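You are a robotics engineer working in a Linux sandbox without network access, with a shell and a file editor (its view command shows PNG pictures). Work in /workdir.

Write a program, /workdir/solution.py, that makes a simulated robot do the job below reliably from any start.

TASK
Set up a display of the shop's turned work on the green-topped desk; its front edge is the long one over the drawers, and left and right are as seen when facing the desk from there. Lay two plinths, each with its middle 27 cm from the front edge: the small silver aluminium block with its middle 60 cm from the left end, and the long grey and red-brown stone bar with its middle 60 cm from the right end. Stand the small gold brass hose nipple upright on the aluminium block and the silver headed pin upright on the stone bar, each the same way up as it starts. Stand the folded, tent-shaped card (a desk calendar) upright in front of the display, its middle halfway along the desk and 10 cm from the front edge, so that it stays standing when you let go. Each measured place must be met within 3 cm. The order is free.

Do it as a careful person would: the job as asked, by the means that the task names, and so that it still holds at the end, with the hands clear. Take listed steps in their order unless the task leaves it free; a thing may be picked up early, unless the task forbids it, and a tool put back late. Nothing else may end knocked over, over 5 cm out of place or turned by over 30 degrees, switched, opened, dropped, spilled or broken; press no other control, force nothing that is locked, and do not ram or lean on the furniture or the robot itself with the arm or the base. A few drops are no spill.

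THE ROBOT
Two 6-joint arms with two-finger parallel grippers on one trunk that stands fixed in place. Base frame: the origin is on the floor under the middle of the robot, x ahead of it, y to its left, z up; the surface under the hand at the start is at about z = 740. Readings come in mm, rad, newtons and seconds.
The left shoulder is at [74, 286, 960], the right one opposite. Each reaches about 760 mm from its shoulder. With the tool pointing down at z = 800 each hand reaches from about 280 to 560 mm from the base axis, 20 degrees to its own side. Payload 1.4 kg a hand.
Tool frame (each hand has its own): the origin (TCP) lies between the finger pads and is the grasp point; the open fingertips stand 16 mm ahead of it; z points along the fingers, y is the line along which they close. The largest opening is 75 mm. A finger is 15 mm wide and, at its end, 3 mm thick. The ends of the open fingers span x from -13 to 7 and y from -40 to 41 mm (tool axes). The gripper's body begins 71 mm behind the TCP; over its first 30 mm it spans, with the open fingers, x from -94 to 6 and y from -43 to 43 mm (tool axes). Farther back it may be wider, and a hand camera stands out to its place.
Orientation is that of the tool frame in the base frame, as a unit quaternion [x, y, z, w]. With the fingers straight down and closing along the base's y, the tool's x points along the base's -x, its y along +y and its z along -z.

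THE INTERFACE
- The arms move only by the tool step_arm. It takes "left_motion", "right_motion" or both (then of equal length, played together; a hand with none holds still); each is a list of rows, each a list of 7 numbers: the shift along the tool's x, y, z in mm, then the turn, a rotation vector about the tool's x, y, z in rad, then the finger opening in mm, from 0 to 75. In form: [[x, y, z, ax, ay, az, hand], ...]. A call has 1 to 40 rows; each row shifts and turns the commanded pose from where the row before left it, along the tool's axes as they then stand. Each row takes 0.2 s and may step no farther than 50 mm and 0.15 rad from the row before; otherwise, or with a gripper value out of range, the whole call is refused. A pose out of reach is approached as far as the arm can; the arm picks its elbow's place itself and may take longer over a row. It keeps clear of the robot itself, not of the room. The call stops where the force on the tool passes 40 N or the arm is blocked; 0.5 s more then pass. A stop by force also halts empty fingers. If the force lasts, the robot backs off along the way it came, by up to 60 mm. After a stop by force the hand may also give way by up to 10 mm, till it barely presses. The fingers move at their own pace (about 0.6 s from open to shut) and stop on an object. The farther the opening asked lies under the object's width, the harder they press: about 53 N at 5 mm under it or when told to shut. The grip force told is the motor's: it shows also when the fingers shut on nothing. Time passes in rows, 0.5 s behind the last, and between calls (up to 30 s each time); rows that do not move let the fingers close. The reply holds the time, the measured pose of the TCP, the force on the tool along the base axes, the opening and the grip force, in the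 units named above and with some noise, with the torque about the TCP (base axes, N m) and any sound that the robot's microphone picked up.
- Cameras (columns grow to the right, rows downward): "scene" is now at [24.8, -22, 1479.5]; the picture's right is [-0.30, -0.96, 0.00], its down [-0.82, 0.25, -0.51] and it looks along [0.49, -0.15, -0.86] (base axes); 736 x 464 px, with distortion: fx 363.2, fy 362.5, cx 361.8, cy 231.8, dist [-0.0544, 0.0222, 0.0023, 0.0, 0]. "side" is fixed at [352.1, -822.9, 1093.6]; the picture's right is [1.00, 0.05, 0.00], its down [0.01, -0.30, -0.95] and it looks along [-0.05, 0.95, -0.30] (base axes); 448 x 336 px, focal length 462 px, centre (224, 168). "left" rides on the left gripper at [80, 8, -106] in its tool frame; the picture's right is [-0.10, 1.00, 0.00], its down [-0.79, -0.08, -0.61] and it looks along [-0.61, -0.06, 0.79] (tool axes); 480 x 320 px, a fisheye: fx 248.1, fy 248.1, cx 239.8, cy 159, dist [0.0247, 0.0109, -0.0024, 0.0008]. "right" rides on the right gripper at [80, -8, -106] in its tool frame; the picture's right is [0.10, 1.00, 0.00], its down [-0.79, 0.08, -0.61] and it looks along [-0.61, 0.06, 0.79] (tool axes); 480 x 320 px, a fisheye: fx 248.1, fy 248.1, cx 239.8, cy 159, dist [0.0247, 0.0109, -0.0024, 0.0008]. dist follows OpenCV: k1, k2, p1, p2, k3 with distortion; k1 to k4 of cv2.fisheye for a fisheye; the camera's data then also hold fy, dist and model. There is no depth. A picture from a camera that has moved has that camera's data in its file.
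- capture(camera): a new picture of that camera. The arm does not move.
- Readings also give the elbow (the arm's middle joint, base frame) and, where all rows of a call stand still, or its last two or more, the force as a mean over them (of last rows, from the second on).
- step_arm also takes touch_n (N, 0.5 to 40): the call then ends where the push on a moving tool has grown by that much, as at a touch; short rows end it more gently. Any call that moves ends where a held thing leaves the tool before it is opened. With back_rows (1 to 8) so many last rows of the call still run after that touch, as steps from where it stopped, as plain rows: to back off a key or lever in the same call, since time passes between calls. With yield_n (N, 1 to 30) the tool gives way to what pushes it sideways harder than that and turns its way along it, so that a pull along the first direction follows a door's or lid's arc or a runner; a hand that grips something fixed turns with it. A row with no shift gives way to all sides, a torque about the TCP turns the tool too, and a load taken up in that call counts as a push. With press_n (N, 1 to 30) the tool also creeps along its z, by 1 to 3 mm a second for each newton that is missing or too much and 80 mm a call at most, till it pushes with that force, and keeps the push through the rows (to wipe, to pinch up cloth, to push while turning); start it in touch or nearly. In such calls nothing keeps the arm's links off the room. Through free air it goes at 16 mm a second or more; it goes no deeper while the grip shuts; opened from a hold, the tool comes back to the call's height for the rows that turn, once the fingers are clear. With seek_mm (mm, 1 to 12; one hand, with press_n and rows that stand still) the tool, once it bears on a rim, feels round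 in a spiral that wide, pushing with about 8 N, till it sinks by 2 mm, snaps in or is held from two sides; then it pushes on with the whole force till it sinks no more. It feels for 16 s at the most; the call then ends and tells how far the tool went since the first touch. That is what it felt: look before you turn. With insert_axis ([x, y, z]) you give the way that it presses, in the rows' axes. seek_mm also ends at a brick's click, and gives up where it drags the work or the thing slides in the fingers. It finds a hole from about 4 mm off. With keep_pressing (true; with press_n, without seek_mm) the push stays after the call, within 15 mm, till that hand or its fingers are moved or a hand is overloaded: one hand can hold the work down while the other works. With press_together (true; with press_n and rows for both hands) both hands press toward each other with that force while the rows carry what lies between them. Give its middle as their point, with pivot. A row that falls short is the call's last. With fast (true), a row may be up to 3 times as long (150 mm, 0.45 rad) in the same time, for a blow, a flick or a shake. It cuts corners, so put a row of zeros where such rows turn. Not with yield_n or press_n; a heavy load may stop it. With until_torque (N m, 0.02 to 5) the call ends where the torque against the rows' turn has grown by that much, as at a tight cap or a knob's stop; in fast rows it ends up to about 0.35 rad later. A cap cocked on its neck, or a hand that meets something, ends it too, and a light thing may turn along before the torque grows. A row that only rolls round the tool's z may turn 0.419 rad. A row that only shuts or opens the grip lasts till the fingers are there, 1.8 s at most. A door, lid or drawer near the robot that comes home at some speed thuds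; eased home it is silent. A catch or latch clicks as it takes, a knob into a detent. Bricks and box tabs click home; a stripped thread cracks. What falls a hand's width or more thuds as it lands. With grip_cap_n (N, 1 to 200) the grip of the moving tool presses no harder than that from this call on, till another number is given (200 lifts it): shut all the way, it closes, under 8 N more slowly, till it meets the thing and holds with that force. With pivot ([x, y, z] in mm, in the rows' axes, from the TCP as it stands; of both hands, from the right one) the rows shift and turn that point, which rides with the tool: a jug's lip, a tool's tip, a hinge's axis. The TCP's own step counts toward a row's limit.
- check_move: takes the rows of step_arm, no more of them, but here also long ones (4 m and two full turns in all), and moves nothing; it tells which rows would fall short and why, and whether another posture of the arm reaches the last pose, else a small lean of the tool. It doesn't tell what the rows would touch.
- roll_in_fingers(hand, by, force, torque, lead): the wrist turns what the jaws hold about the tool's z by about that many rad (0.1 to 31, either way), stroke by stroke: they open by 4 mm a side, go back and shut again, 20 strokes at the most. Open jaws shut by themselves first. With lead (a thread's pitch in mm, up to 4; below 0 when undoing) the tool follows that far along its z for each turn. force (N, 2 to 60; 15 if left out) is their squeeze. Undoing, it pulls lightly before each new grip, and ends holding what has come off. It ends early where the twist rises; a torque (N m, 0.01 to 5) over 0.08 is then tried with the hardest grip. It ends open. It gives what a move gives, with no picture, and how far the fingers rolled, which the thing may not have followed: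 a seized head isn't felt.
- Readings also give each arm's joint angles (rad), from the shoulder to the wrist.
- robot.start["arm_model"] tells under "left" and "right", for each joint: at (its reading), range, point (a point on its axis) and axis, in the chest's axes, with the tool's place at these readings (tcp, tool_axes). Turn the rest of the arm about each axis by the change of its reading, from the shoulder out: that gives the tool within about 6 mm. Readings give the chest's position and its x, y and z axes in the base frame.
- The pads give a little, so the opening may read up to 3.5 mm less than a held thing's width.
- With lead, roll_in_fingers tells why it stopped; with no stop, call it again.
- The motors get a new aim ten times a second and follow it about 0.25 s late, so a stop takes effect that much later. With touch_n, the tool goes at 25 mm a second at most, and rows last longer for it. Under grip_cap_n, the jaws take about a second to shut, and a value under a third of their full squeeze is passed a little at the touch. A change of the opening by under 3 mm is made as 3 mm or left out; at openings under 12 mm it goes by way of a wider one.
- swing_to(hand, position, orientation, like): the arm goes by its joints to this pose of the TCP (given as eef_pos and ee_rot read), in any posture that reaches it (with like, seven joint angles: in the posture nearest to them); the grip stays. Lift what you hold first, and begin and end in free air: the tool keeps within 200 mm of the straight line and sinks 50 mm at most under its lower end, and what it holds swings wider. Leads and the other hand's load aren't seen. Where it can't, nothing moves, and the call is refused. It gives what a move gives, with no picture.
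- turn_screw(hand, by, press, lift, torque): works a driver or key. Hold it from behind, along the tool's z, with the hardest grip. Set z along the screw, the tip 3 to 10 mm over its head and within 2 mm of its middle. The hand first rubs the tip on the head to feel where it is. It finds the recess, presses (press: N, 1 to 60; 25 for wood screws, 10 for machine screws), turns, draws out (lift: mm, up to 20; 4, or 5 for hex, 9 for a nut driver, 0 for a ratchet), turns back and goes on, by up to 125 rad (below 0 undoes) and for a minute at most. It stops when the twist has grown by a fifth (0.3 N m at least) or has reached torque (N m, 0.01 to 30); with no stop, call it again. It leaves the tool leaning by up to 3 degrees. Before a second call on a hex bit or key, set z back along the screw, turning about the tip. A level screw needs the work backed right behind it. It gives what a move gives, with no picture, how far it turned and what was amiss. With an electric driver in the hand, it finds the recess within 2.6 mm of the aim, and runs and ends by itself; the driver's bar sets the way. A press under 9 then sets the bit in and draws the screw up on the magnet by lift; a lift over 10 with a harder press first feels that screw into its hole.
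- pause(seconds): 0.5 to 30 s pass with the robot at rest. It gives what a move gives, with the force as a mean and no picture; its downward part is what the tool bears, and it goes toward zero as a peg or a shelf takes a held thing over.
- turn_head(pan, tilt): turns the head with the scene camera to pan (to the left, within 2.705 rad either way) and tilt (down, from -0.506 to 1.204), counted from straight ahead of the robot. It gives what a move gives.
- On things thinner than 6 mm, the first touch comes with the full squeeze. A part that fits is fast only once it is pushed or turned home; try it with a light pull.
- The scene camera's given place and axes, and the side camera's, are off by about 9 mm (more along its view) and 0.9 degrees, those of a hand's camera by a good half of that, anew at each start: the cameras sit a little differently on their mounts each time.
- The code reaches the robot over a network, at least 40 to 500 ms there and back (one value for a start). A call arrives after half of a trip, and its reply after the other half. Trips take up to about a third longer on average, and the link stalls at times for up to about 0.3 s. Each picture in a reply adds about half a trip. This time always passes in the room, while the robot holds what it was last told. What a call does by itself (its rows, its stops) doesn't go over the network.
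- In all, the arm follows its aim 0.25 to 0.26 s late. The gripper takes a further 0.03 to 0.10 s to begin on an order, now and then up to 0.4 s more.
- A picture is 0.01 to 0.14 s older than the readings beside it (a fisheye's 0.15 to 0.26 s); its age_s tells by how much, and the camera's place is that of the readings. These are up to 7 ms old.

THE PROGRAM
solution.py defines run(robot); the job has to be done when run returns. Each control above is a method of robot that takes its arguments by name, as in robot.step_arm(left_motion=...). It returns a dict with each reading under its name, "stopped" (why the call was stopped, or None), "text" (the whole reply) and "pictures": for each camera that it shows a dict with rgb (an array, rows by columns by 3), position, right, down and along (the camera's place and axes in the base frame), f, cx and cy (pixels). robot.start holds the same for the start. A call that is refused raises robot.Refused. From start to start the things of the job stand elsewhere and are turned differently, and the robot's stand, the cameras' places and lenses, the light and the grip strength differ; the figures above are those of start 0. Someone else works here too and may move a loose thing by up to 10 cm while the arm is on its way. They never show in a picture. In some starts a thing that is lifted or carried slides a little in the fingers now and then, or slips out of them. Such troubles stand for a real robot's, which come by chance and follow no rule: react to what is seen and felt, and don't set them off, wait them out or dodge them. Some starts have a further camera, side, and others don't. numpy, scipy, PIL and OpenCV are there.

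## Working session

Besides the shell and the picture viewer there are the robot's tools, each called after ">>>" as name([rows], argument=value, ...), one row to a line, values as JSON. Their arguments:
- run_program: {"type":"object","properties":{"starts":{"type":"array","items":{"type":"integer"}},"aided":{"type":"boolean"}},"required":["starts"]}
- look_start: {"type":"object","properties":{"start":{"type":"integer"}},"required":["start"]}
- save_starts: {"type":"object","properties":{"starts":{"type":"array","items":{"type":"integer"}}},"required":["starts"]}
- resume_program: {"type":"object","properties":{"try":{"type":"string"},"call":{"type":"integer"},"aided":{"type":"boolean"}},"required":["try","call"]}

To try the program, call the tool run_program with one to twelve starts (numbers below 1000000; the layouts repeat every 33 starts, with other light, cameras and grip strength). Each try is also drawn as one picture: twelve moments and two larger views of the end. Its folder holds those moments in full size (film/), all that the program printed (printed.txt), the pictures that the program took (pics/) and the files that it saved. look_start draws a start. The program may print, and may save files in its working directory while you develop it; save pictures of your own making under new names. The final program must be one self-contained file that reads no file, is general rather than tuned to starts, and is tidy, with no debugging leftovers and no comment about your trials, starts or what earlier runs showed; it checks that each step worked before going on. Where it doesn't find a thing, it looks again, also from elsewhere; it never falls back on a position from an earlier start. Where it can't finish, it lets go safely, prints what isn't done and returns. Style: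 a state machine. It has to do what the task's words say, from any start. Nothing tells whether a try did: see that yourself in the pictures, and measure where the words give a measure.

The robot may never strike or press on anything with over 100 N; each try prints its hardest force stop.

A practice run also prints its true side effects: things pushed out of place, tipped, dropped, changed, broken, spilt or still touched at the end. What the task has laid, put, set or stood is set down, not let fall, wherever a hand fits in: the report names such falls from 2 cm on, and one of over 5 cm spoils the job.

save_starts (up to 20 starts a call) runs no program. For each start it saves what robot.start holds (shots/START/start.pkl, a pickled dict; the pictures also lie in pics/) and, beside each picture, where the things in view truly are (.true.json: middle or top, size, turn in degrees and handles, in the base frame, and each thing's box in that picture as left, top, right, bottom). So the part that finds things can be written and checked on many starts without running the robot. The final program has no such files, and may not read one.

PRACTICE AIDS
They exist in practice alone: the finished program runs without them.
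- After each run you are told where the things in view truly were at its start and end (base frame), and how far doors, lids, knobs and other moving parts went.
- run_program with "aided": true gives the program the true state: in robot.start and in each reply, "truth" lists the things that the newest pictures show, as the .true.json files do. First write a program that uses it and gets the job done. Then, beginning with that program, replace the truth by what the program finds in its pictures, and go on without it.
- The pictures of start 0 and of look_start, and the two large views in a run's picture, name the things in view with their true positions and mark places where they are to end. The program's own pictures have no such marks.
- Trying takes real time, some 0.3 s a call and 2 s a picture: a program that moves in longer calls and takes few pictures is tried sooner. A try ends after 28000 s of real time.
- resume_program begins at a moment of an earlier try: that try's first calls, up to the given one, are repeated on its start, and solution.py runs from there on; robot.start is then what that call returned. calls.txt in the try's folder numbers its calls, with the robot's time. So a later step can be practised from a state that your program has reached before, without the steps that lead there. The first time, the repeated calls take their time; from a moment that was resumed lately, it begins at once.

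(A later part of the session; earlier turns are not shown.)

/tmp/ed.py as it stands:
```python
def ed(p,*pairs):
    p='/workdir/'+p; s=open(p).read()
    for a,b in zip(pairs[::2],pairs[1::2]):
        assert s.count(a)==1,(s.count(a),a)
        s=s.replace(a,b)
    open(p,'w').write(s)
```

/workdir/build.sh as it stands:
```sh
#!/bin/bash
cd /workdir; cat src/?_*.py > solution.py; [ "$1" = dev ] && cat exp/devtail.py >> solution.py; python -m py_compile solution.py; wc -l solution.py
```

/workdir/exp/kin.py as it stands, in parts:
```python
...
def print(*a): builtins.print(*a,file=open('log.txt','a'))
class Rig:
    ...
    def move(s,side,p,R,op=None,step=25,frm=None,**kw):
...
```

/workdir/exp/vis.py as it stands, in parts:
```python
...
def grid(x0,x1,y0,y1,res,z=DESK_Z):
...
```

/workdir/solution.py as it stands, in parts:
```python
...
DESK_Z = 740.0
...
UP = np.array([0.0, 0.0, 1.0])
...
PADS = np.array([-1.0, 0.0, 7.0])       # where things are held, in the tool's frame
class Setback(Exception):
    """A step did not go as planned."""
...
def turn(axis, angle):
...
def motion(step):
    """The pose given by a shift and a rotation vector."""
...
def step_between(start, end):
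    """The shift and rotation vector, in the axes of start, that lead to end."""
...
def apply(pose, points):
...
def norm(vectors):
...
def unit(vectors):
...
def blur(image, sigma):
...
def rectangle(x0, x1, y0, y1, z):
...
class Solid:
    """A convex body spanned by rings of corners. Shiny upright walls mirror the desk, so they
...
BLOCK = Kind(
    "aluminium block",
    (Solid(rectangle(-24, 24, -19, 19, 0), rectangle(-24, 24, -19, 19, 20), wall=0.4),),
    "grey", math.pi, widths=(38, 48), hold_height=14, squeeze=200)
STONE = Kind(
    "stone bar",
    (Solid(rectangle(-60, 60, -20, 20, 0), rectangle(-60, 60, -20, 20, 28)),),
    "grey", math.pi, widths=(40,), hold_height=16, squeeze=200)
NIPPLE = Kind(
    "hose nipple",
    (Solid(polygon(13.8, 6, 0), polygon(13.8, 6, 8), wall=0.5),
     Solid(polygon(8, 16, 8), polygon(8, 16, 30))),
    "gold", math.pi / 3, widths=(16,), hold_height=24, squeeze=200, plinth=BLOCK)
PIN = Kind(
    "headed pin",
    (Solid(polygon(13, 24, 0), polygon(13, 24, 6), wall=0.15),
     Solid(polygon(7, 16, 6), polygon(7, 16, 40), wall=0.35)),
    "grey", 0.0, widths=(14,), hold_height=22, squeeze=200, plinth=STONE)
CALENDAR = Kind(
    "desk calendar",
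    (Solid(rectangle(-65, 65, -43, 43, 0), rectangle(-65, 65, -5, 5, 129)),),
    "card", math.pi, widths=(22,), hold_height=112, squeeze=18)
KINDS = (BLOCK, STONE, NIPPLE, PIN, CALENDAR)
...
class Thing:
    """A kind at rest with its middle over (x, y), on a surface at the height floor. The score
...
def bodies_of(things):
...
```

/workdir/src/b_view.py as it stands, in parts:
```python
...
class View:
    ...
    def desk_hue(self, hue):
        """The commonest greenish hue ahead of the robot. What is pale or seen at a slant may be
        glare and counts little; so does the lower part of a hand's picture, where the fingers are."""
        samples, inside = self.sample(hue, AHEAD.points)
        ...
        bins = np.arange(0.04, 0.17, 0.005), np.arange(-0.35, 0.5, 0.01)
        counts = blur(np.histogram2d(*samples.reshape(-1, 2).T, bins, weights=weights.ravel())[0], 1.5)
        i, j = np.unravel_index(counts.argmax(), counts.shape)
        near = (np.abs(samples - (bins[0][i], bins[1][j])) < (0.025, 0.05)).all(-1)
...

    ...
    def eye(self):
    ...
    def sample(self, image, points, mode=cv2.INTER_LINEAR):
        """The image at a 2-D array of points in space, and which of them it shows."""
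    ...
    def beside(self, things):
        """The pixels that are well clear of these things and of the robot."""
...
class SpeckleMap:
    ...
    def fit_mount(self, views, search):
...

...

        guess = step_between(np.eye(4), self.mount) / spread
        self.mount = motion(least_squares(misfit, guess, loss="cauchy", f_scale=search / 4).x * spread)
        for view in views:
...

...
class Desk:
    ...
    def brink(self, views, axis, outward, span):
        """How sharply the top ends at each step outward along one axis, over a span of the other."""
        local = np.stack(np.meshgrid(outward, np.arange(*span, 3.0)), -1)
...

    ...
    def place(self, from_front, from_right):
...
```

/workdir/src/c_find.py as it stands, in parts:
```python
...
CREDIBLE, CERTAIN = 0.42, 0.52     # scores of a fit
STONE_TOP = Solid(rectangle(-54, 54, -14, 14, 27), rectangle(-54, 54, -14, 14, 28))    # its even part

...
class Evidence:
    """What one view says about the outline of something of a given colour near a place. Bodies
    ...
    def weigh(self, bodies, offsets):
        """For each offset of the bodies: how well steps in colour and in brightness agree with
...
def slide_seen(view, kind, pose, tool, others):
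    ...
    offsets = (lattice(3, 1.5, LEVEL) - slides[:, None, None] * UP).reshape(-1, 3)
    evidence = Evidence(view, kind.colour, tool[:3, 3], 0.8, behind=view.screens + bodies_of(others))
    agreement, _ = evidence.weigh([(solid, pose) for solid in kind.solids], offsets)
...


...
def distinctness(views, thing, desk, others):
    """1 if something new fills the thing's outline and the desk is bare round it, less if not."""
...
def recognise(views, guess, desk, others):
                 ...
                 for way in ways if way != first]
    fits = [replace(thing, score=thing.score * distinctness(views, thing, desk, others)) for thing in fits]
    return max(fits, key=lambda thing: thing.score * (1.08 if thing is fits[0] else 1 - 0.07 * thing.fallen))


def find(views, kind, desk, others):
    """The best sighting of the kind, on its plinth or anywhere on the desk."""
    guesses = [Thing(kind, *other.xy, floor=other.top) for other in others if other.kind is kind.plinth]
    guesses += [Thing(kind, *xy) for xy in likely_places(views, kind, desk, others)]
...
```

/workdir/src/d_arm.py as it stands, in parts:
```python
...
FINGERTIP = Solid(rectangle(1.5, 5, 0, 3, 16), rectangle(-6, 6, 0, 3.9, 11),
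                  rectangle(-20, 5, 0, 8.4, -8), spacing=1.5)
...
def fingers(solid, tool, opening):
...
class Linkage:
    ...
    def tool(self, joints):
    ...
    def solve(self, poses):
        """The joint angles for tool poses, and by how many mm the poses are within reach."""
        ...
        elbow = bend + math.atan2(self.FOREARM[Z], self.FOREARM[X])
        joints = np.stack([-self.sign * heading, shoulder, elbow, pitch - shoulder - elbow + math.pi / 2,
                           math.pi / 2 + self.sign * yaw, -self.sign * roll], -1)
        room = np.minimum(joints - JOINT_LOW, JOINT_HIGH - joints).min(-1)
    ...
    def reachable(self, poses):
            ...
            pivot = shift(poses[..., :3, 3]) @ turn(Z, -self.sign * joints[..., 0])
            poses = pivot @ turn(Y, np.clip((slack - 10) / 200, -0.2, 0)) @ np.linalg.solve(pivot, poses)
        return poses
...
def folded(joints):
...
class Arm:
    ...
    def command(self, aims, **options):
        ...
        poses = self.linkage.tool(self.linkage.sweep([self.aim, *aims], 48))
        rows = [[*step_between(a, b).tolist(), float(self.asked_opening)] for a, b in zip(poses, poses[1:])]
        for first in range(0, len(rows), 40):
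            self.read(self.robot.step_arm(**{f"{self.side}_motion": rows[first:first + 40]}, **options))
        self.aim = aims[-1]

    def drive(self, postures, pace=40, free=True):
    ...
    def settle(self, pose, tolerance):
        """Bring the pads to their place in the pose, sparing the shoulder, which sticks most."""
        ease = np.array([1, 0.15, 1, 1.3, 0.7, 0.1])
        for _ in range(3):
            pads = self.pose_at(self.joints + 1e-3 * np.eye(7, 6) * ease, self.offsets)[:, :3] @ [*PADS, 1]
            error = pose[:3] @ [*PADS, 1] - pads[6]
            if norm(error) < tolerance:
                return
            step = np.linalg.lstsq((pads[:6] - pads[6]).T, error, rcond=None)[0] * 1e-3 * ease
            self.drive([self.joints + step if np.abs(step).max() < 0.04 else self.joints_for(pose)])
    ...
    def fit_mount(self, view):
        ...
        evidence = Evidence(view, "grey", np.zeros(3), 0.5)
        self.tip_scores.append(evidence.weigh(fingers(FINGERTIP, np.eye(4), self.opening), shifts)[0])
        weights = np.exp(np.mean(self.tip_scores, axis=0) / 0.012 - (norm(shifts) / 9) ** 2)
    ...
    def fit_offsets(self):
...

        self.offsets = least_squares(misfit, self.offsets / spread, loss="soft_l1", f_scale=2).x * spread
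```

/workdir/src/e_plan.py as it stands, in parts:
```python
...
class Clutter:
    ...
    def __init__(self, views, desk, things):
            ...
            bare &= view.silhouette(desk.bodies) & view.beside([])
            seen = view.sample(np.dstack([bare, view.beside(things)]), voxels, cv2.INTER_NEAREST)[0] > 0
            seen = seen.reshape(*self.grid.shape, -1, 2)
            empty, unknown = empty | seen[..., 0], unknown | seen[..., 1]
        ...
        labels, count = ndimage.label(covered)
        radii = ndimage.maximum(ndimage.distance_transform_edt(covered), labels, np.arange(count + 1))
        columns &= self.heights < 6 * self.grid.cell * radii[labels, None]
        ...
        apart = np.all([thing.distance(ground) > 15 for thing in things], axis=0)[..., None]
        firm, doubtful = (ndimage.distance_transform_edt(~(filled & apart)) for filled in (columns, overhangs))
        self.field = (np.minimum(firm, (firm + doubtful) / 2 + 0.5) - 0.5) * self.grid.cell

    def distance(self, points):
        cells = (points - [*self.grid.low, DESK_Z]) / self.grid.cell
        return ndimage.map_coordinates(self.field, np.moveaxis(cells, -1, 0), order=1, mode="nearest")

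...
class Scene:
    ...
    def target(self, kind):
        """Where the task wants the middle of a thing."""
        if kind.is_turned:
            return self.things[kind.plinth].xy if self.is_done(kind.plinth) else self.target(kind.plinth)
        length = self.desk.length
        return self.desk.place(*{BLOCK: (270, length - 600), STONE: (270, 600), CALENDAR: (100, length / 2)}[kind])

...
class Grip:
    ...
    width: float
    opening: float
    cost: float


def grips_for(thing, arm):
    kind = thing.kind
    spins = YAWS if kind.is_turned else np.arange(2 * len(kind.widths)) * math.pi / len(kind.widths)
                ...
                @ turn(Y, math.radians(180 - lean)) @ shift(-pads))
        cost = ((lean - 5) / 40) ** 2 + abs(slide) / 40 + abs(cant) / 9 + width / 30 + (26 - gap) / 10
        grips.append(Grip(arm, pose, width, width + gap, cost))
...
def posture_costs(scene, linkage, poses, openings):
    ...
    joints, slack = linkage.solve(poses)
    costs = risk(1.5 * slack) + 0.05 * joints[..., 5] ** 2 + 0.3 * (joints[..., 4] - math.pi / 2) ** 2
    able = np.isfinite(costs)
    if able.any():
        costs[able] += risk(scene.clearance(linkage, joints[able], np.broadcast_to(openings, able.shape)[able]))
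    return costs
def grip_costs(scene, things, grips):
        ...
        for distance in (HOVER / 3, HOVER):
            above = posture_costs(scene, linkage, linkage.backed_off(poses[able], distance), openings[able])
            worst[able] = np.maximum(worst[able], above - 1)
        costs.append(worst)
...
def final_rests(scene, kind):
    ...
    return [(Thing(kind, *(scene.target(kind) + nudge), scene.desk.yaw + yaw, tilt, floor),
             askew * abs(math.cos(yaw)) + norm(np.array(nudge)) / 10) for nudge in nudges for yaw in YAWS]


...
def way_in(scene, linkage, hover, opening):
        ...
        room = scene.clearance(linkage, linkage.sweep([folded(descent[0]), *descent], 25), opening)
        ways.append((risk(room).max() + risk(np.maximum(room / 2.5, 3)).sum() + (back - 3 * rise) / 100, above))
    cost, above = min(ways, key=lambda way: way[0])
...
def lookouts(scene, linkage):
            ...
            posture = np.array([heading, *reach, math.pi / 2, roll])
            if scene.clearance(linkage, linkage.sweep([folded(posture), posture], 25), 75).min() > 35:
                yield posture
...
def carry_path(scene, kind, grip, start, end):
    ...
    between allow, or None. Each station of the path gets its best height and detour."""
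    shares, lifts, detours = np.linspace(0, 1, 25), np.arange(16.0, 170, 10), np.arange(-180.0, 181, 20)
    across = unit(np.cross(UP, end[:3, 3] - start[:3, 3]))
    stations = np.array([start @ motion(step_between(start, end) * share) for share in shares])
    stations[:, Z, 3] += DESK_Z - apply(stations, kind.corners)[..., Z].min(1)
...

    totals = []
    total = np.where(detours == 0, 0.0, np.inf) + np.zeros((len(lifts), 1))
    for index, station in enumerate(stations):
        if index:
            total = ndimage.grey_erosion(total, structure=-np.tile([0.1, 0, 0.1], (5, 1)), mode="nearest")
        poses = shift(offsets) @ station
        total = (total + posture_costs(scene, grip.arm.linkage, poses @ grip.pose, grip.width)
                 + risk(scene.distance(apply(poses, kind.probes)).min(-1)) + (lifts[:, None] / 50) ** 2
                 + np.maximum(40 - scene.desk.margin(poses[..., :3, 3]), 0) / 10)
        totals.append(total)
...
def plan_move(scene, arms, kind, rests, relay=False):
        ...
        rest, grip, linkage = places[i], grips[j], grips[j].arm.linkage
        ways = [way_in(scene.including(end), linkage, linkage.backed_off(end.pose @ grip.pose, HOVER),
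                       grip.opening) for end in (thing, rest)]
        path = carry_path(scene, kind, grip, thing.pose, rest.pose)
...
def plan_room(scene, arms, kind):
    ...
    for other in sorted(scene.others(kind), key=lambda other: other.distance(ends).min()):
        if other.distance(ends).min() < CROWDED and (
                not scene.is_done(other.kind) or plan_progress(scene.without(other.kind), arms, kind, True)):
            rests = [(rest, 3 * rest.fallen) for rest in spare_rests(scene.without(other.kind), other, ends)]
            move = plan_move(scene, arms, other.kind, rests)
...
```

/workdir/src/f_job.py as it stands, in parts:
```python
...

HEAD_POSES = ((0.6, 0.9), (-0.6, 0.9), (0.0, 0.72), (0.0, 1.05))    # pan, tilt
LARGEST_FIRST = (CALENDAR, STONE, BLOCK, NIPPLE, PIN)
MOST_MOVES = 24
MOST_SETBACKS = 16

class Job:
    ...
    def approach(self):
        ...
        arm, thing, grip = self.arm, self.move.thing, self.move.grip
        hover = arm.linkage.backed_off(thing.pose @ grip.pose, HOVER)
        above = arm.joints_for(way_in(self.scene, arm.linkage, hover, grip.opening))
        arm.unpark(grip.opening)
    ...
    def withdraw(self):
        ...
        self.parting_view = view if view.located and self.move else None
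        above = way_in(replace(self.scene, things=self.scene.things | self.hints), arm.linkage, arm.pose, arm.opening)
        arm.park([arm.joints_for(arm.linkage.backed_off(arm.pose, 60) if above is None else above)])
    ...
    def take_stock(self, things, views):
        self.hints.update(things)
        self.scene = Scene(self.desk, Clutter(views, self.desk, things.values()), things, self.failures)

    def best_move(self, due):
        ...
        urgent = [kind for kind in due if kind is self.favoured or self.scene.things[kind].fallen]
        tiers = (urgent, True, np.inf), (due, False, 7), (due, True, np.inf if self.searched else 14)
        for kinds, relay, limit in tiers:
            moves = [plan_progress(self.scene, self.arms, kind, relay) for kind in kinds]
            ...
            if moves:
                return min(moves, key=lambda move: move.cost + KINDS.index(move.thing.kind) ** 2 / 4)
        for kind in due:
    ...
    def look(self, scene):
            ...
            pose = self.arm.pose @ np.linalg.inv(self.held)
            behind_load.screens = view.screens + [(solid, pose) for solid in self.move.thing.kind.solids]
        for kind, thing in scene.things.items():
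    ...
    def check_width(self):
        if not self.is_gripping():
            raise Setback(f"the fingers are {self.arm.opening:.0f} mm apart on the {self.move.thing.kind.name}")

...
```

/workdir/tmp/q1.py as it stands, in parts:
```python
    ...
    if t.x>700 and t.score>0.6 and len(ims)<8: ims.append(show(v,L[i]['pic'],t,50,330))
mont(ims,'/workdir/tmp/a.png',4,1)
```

```bash
cd /workdir && cat > tmp/tidy1.py <<'EOF'
import sys; sys.path.insert(0,'/workdir/tmp')
from ed import ed
ed('src/b_view.py',
'''        """The commonest greenish hue ahead of the robot. What is pale or seen at a slant may be
        glare and counts little; so does the lower part of a hand's picture, where the fingers are."""''',
'''        """The commonest greenish hue ahead of the robot. What is pale or seen at a slant may be
        glare and counts little; so does the lower part of a hand's picture, with the fingers."""''',
'''        counts = blur(np.histogram2d(*samples.reshape(-1, 2).T, bins, weights=weights.ravel())[0], 1.5)
        i, j = np.unravel_index(counts.argmax(), counts.shape)''',
'''        counts = np.histogram2d(*samples.reshape(-1, 2).T, bins, weights=weights.ravel())[0]
        i, j = np.unravel_index(blur(counts, 1.5).argmax(), counts.shape)''',
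'''        self.mount = motion(least_squares(misfit, guess, loss="cauchy", f_scale=search / 4).x * spread)''',
'''        best = least_squares(misfit, guess, loss="cauchy", f_scale=search / 4).x
        self.mount = motion(best * spread)''',
'''        """How sharply the top ends at each step outward along one axis, over a span of the other."""''',
'''        """How sharply the top ends at each step along one axis, over a span of the other."""''')
ed('src/c_find.py',
'''STONE_TOP = Solid(rectangle(-54, 54, -14, 14, 27), rectangle(-54, 54, -14, 14, 28))    # its even part''',
'''STONE_TOP = Solid(rectangle(-54, 54, -14, 14, 27), rectangle(-54, 54, -14, 14, 28))''',
'''    evidence = Evidence(view, kind.colour, tool[:3, 3], 0.8, behind=view.screens + bodies_of(others))''',
'''    behind = view.screens + bodies_of(others)
    evidence = Evidence(view, kind.colour, tool[:3, 3], 0.8, behind=behind)''',
'''    fits = [replace(thing, score=thing.score * distinctness(views, thing, desk, others)) for thing in fits]
    return max(fits, key=lambda thing: thing.score * (1.08 if thing is fits[0] else 1 - 0.07 * thing.fallen))''',
'''    scores = np.array([thing.score * distinctness(views, thing, desk, others) for thing in fits])
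    favours = [1.08] + [0.93 if thing.fallen else 1 for thing in fits[1:]]
    best = (scores * favours).argmax()
    return replace(fits[best], score=scores[best])''',
'''    guesses = [Thing(kind, *other.xy, floor=other.top) for other in others if other.kind is kind.plinth]''',
'''    plinths = [other for other in others if other.kind is kind.plinth]
    guesses = [Thing(kind, *plinth.xy, floor=plinth.top) for plinth in plinths]''')
ed('src/d_arm.py',
'''        joints = np.stack([-self.sign * heading, shoulder, elbow, pitch - shoulder - elbow + math.pi / 2,
                           math.pi / 2 + self.sign * yaw, -self.sign * roll], -1)''',
'''        nod = pitch - shoulder - elbow + math.pi / 2
        joints = np.stack([-self.sign * heading, shoulder, elbow, nod,
                           math.pi / 2 + self.sign * yaw, -self.sign * roll], -1)''',
'''            poses = pivot @ turn(Y, np.clip((slack - 10) / 200, -0.2, 0)) @ np.linalg.solve(pivot, poses)''',
'''            tilt = turn(Y, np.clip((slack - 10) / 200, -0.2, 0))
            poses = pivot @ tilt @ np.linalg.solve(pivot, poses)''',
'''        rows = [[*step_between(a, b).tolist(), float(self.asked_opening)] for a, b in zip(poses, poses[1:])]
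        for first in range(0, len(rows), 40):
            self.read(self.robot.step_arm(**{f"{self.side}_motion": rows[first:first + 40]}, **options))''',
'''        rows = [[*step_between(a, b).tolist(), float(self.asked_opening)]
                for a, b in zip(poses, poses[1:])]
        for first in range(0, len(rows), 40):
            options[f"{self.side}_motion"] = rows[first:first + 40]
            self.read(self.robot.step_arm(**options))''',
'''        ease = np.array([1, 0.15, 1, 1.3, 0.7, 0.1])
        for _ in range(3):
            pads = self.pose_at(self.joints + 1e-3 * np.eye(7, 6) * ease, self.offsets)[:, :3] @ [*PADS, 1]
''',
'''        nudge = 1e-3 * np.array([1, 0.15, 1, 1.3, 0.7, 0.1])
        for _ in range(3):
            nudged = self.pose_at(self.joints + np.eye(7, 6) * nudge, self.offsets)
            pads = nudged[:, :3] @ [*PADS, 1]
''',
'''rcond=None)[0] * 1e-3 * ease''', '''rcond=None)[0] * nudge''',
'''        self.tip_scores.append(evidence.weigh(fingers(FINGERTIP, np.eye(4), self.opening), shifts)[0])''',
'''        agreement, _ = evidence.weigh(fingers(FINGERTIP, np.eye(4), self.opening), shifts)
        self.tip_scores.append(agreement)''',
'''        self.offsets = least_squares(misfit, self.offsets / spread, loss="soft_l1", f_scale=2).x * spread''',
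'''        best = least_squares(misfit, self.offsets / spread, loss="soft_l1", f_scale=2).x
        self.offsets = best * spread''')
ed('src/e_plan.py',
'''            seen = view.sample(np.dstack([bare, view.beside(things)]), voxels, cv2.INTER_NEAREST)[0] > 0
            seen = seen.reshape(*self.grid.shape, -1, 2)''',
'''            seen, _ = view.sample(np.dstack([bare, view.beside(things)]), voxels, cv2.INTER_NEAREST)
            seen = seen.reshape(*self.grid.shape, -1, 2) > 0''',
'''        radii = ndimage.maximum(ndimage.distance_transform_edt(covered), labels, np.arange(count + 1))''',
'''        depths = ndimage.distance_transform_edt(covered)
        radii = ndimage.maximum(depths, labels, np.arange(count + 1))''',
'''        firm, doubtful = (ndimage.distance_transform_edt(~(filled & apart)) for filled in (columns, overhangs))''',
'''        firm, doubtful = (ndimage.distance_transform_edt(~(filled & apart))
                          for filled in (columns, overhangs))''',
'''        cells = (points - [*self.grid.low, DESK_Z]) / self.grid.cell
        return ndimage.map_coordinates(self.field, np.moveaxis(cells, -1, 0), order=1, mode="nearest")''',
'''        cells = np.moveaxis(points - [*self.grid.low, DESK_Z], -1, 0) / self.grid.cell
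        return ndimage.map_coordinates(self.field, cells, order=1, mode="nearest")''',
'''        if kind.is_turned:
            return self.things[kind.plinth].xy if self.is_done(kind.plinth) else self.target(kind.plinth)
        length = self.desk.length
        return self.desk.place(*{BLOCK: (270, length - 600), STONE: (270, 600), CALENDAR: (100, length / 2)}[kind])''',
'''        if kind.is_turned and self.is_done(kind.plinth):
            return self.things[kind.plinth].xy
        length = self.desk.length
        places = {BLOCK: (270, length - 600), STONE: (270, 600), CALENDAR: (100, length / 2)}
        return self.desk.place(*places[kind.plinth or kind])''',
'''        cost = ((lean - 5) / 40) ** 2 + abs(slide) / 40 + abs(cant) / 9 + width / 30 + (26 - gap) / 10''',
'''        cost = (((lean - 5) / 40) ** 2 + abs(slide) / 40 + abs(cant) / 9
                + width / 30 + (26 - gap) / 10)''',
'''    costs = risk(1.5 * slack) + 0.05 * joints[..., 5] ** 2 + 0.3 * (joints[..., 4] - math.pi / 2) ** 2
    able = np.isfinite(costs)
    if able.any():
        costs[able] += risk(scene.clearance(linkage, joints[able], np.broadcast_to(openings, able.shape)[able]))''',
'''    strain = 0.3 * (joints[..., 4] - math.pi / 2) ** 2 + 0.05 * joints[..., 5] ** 2
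    costs = risk(1.5 * slack) + strain
    able = np.isfinite(costs)
    if able.any():
        openings = np.broadcast_to(openings, able.shape)
        costs[able] += risk(scene.clearance(linkage, joints[able], openings[able]))''',
'''            above = posture_costs(scene, linkage, linkage.backed_off(poses[able], distance), openings[able])
            worst[able] = np.maximum(worst[able], above - 1)''',
'''            above = linkage.backed_off(poses[able], distance)
            there = posture_costs(scene, linkage, above, openings[able])
            worst[able] = np.maximum(worst[able], there - 1)''',
'''             askew * abs(math.cos(yaw)) + norm(np.array(nudge)) / 10) for nudge in nudges for yaw in YAWS]''',
'''             askew * abs(math.cos(yaw)) + norm(np.array(nudge)) / 10)
            for nudge in nudges for yaw in YAWS]''',
'''        ways.append((risk(room).max() + risk(np.maximum(room / 2.5, 3)).sum() + (back - 3 * rise) / 100, above))''',
'''        danger = risk(room).max() + risk(np.maximum(room / 2.5, 3)).sum()
        ways.append((danger + (back - 3 * rise) / 100, above))''',
'''            if scene.clearance(linkage, linkage.sweep([folded(posture), posture], 25), 75).min() > 35:''',
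'''            way = linkage.sweep([folded(posture), posture], 25)
            if scene.clearance(linkage, way, 75).min() > 35:''',
'''    shares, lifts, detours = np.linspace(0, 1, 25), np.arange(16.0, 170, 10), np.arange(-180.0, 181, 20)
    across = unit(np.cross(UP, end[:3, 3] - start[:3, 3]))
    stations = np.array([start @ motion(step_between(start, end) * share) for share in shares])''',
'''    lifts, detours = np.arange(16.0, 170, 10), np.arange(-180.0, 181, 20)
    step, across = step_between(start, end), unit(np.cross(UP, end[:3, 3] - start[:3, 3]))
    stations = np.array([start @ motion(step * share) for share in np.linspace(0, 1, 25)])''',
'''    totals = []
    total = np.where''',
'''    totals, swerves = [], np.tile([0.1, 0, 0.1], (5, 1))
    total = np.where''',
'''structure=-np.tile([0.1, 0, 0.1], (5, 1)), mode''', '''structure=-swerves, mode''',
'''        total = (total + posture_costs(scene, grip.arm.linkage, poses @ grip.pose, grip.width)
                 + risk(scene.distance(apply(poses, kind.probes)).min(-1)) + (lifts[:, None] / 50) ** 2
''',
'''        total = (total + (lifts[:, None] / 50) ** 2
                 + posture_costs(scene, grip.arm.linkage, poses @ grip.pose, grip.width)
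                 + risk(scene.distance(apply(poses, kind.probes)).min(-1))
''',
'''        ways = [way_in(scene.including(end), linkage, linkage.backed_off(end.pose @ grip.pose, HOVER),
                       grip.opening) for end in (thing, rest)]''',
'''        ways = [way_in(scene.including(end), linkage, grip.hover(end), grip.opening)
                for end in (thing, rest)]''',
'''    opening: float
    cost: float
''',
'''    opening: float
    cost: float

    def hover(self, thing):
        return self.arm.linkage.backed_off(thing.pose @ self.pose, HOVER)
''',
'''        if other.distance(ends).min() < CROWDED and (
                not scene.is_done(other.kind) or plan_progress(scene.without(other.kind), arms, kind, True)):
            rests = [(rest, 3 * rest.fallen) for rest in spare_rests(scene.without(other.kind), other, ends)]''',
'''        cleared = scene.without(other.kind)
        if other.distance(ends).min() < CROWDED and (
                not scene.is_done(other.kind) or plan_progress(cleared, arms, kind, True)):
            rests = [(rest, 3 * rest.fallen) for rest in spare_rests(cleared, other, ends)]''')
ed('src/f_job.py',
'''        hover = arm.linkage.backed_off(thing.pose @ grip.pose, HOVER)
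''', '''        hover = grip.hover(thing)
''',
'''        above = way_in(replace(self.scene, things=self.scene.things | self.hints), arm.linkage, arm.pose, arm.opening)''',
'''        scene = replace(self.scene, things=self.scene.things | self.hints)
        above = way_in(scene, arm.linkage, arm.pose, arm.opening)''',
'''        self.scene = Scene(self.desk, Clutter(views, self.desk, things.values()), things, self.failures)''',
'''        clutter = Clutter(views, self.desk, things.values())
        self.scene = Scene(self.desk, clutter, things, self.failures)''',
'''        tiers = (urgent, True, np.inf), (due, False, 7), (due, True, np.inf if self.searched else 14)
        for kinds, relay, limit in tiers:''',
'''        hard = np.inf if self.searched else HARD
        for kinds, relay, limit in (urgent, True, np.inf), (due, False, EASY), (due, True, hard):''',
'''                return min(moves, key=lambda move: move.cost + KINDS.index(move.thing.kind) ** 2 / 4)''',
'''                return min(moves, key=lambda move: move.cost + DEFERRAL[move.thing.kind])''',
'''MOST_MOVES = 24
''',
'''DEFERRAL = {BLOCK: 0, STONE: 0.25, NIPPLE: 1, PIN: 2.25, CALENDAR: 4}   # low things go first
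EASY, HARD = 7, 14                                                      # costs of a move
MOST_MOVES = 24
''',
'''(0.0, 1.05))    # pan, tilt''', '''(0.0, 1.05))        # pan, tilt''',
'''            behind_load.screens = view.screens + [(solid, pose) for solid in self.move.thing.kind.solids]''',
'''            load = [(solid, pose) for solid in self.move.thing.kind.solids]
            behind_load.screens = view.screens + load''',
'''            raise Setback(f"the fingers are {self.arm.opening:.0f} mm apart on the {self.move.thing.kind.name}")''',
'''            name = self.move.thing.kind.name
            raise Setback(f"the fingers are {self.arm.opening:.0f} mm apart on the {name}")''')
EOF
python tmp/tidy1.py && awk 'length>100 {print FILENAME":"FNR": "$0}' src/*.py; ./build.sh && cat > tmp/unused.py <<'EOF'
import ast,re,collections
s=open('/workdir/solution.py').read(); t=ast.parse(s)
words=collections.Counter(re.findall(r'[A-Za-z_]\w*',s))
for n in ast.walk(t):
    if isinstance(n,(ast.FunctionDef,ast.ClassDef)) and words[n.name]<2: print('def',n.name)
    if isinstance(n,ast.alias) and words[(n.asname or n.name)]<2: print('imp',n.name)
    if isinstance(n,ast.Name) and isinstance(n.ctx,ast.Store) and words[n.id]<2: print('var',n.id)
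    if isinstance(n,ast.Attribute) and isinstance(n.ctx,ast.Store) and words[n.attr]<2: print('attr',n.attr)
    if isinstance(n,ast.FunctionDef):
        st={x.id for x in ast.walk(n) if isinstance(x,ast.Name) and isinstance(x.ctx,ast.Store)}|{a.arg for a in n.args.args}
        ld={x.id for x in ast.walk(n) if isinstance(x,ast.Name) and isinstance(x.ctx,ast.Load)}
        if st-ld-{'_'}: print(n.name, st-ld-{'_'})
EOF
python tmp/unused.py; cat tmp/sim.py | head -60
```

```text
1673 solution.py
def survey
def plan
def approach
def grasp
def carry
def set_down
def withdraw
def recover
# plays the planner to the end on an ideal world
from s5 import *
class J(Job):
    def __init__(s,desk,cl,things):
        s.arms=arms; s.favoured=None; s.failures=[]; s.moves=s.setbacks=0; s.searched=False
        s.scene=Scene(desk,cl,dict(things),[])
def play(desk,cl,things):
    j=J(desk,cl,things); out=[]
    while True:
        st=j.plan()
        if st is State.FINISHED: break
        if st is State.SEARCH: j.searched=True; out.append('S'); continue
        m=j.move; j.searched=False; r=replace(m.rest,tilt=LYING*m.rest.fallen); j.scene=j.scene.including(r)
        out.append(f"{m.thing.kind.name.split()[-1][:3]}{'' if j.scene.is_done(r.kind) else '~'}{m.cost:.0f}")
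    return all(j.scene.is_done(k) for k in KINDS),' '.join(out)
def setup(run):
    L,sp,desk,hv=head_setup(run); th={k:true_thing(L[4]['T'],k) for k in KINDS}
    return L,desk,Clutter([hv(4),hv(5)],desk,th.values()),th
if __name__=='__main__':
  rng=np.random.default_rng(int(sys.argv[1]))
  for run in sys.argv[2:]:
    L,desk,cl,th=setup(run)
    print(run,'end',play(desk,cl,{k:true_thing(L[-1]['T'],k) for k in KINDS}))
    sc=Scene(desk,cl,th,[])
    for n in range(16):
        k=(NIPPLE,PIN)[n%2]; t=dict(th)
        for p in (BLOCK,STONE): t[p]=Thing(p,*sc.target(p),1.57)
        if k is PIN: t[NIPPLE]=Thing(NIPPLE,*t[BLOCK].xy,floor=760)
        while True:
            f=Thing(k,*(t[k.plinth].xy+rng.uniform(-90,90,2)),rng.uniform(0,6.28),LYING)
            if Scene(desk,cl,t,[]).without(k).room_at(f)>1: break
        t[k]=f; print(' ',k.name,(f.xy-t[k.plinth].xy).round(),round(math.degrees(f.yaw)),play(desk,cl,t),flush=True)
```

```bash
cd /workdir && ./build.sh dev
```

```text
1758 solution.py
```

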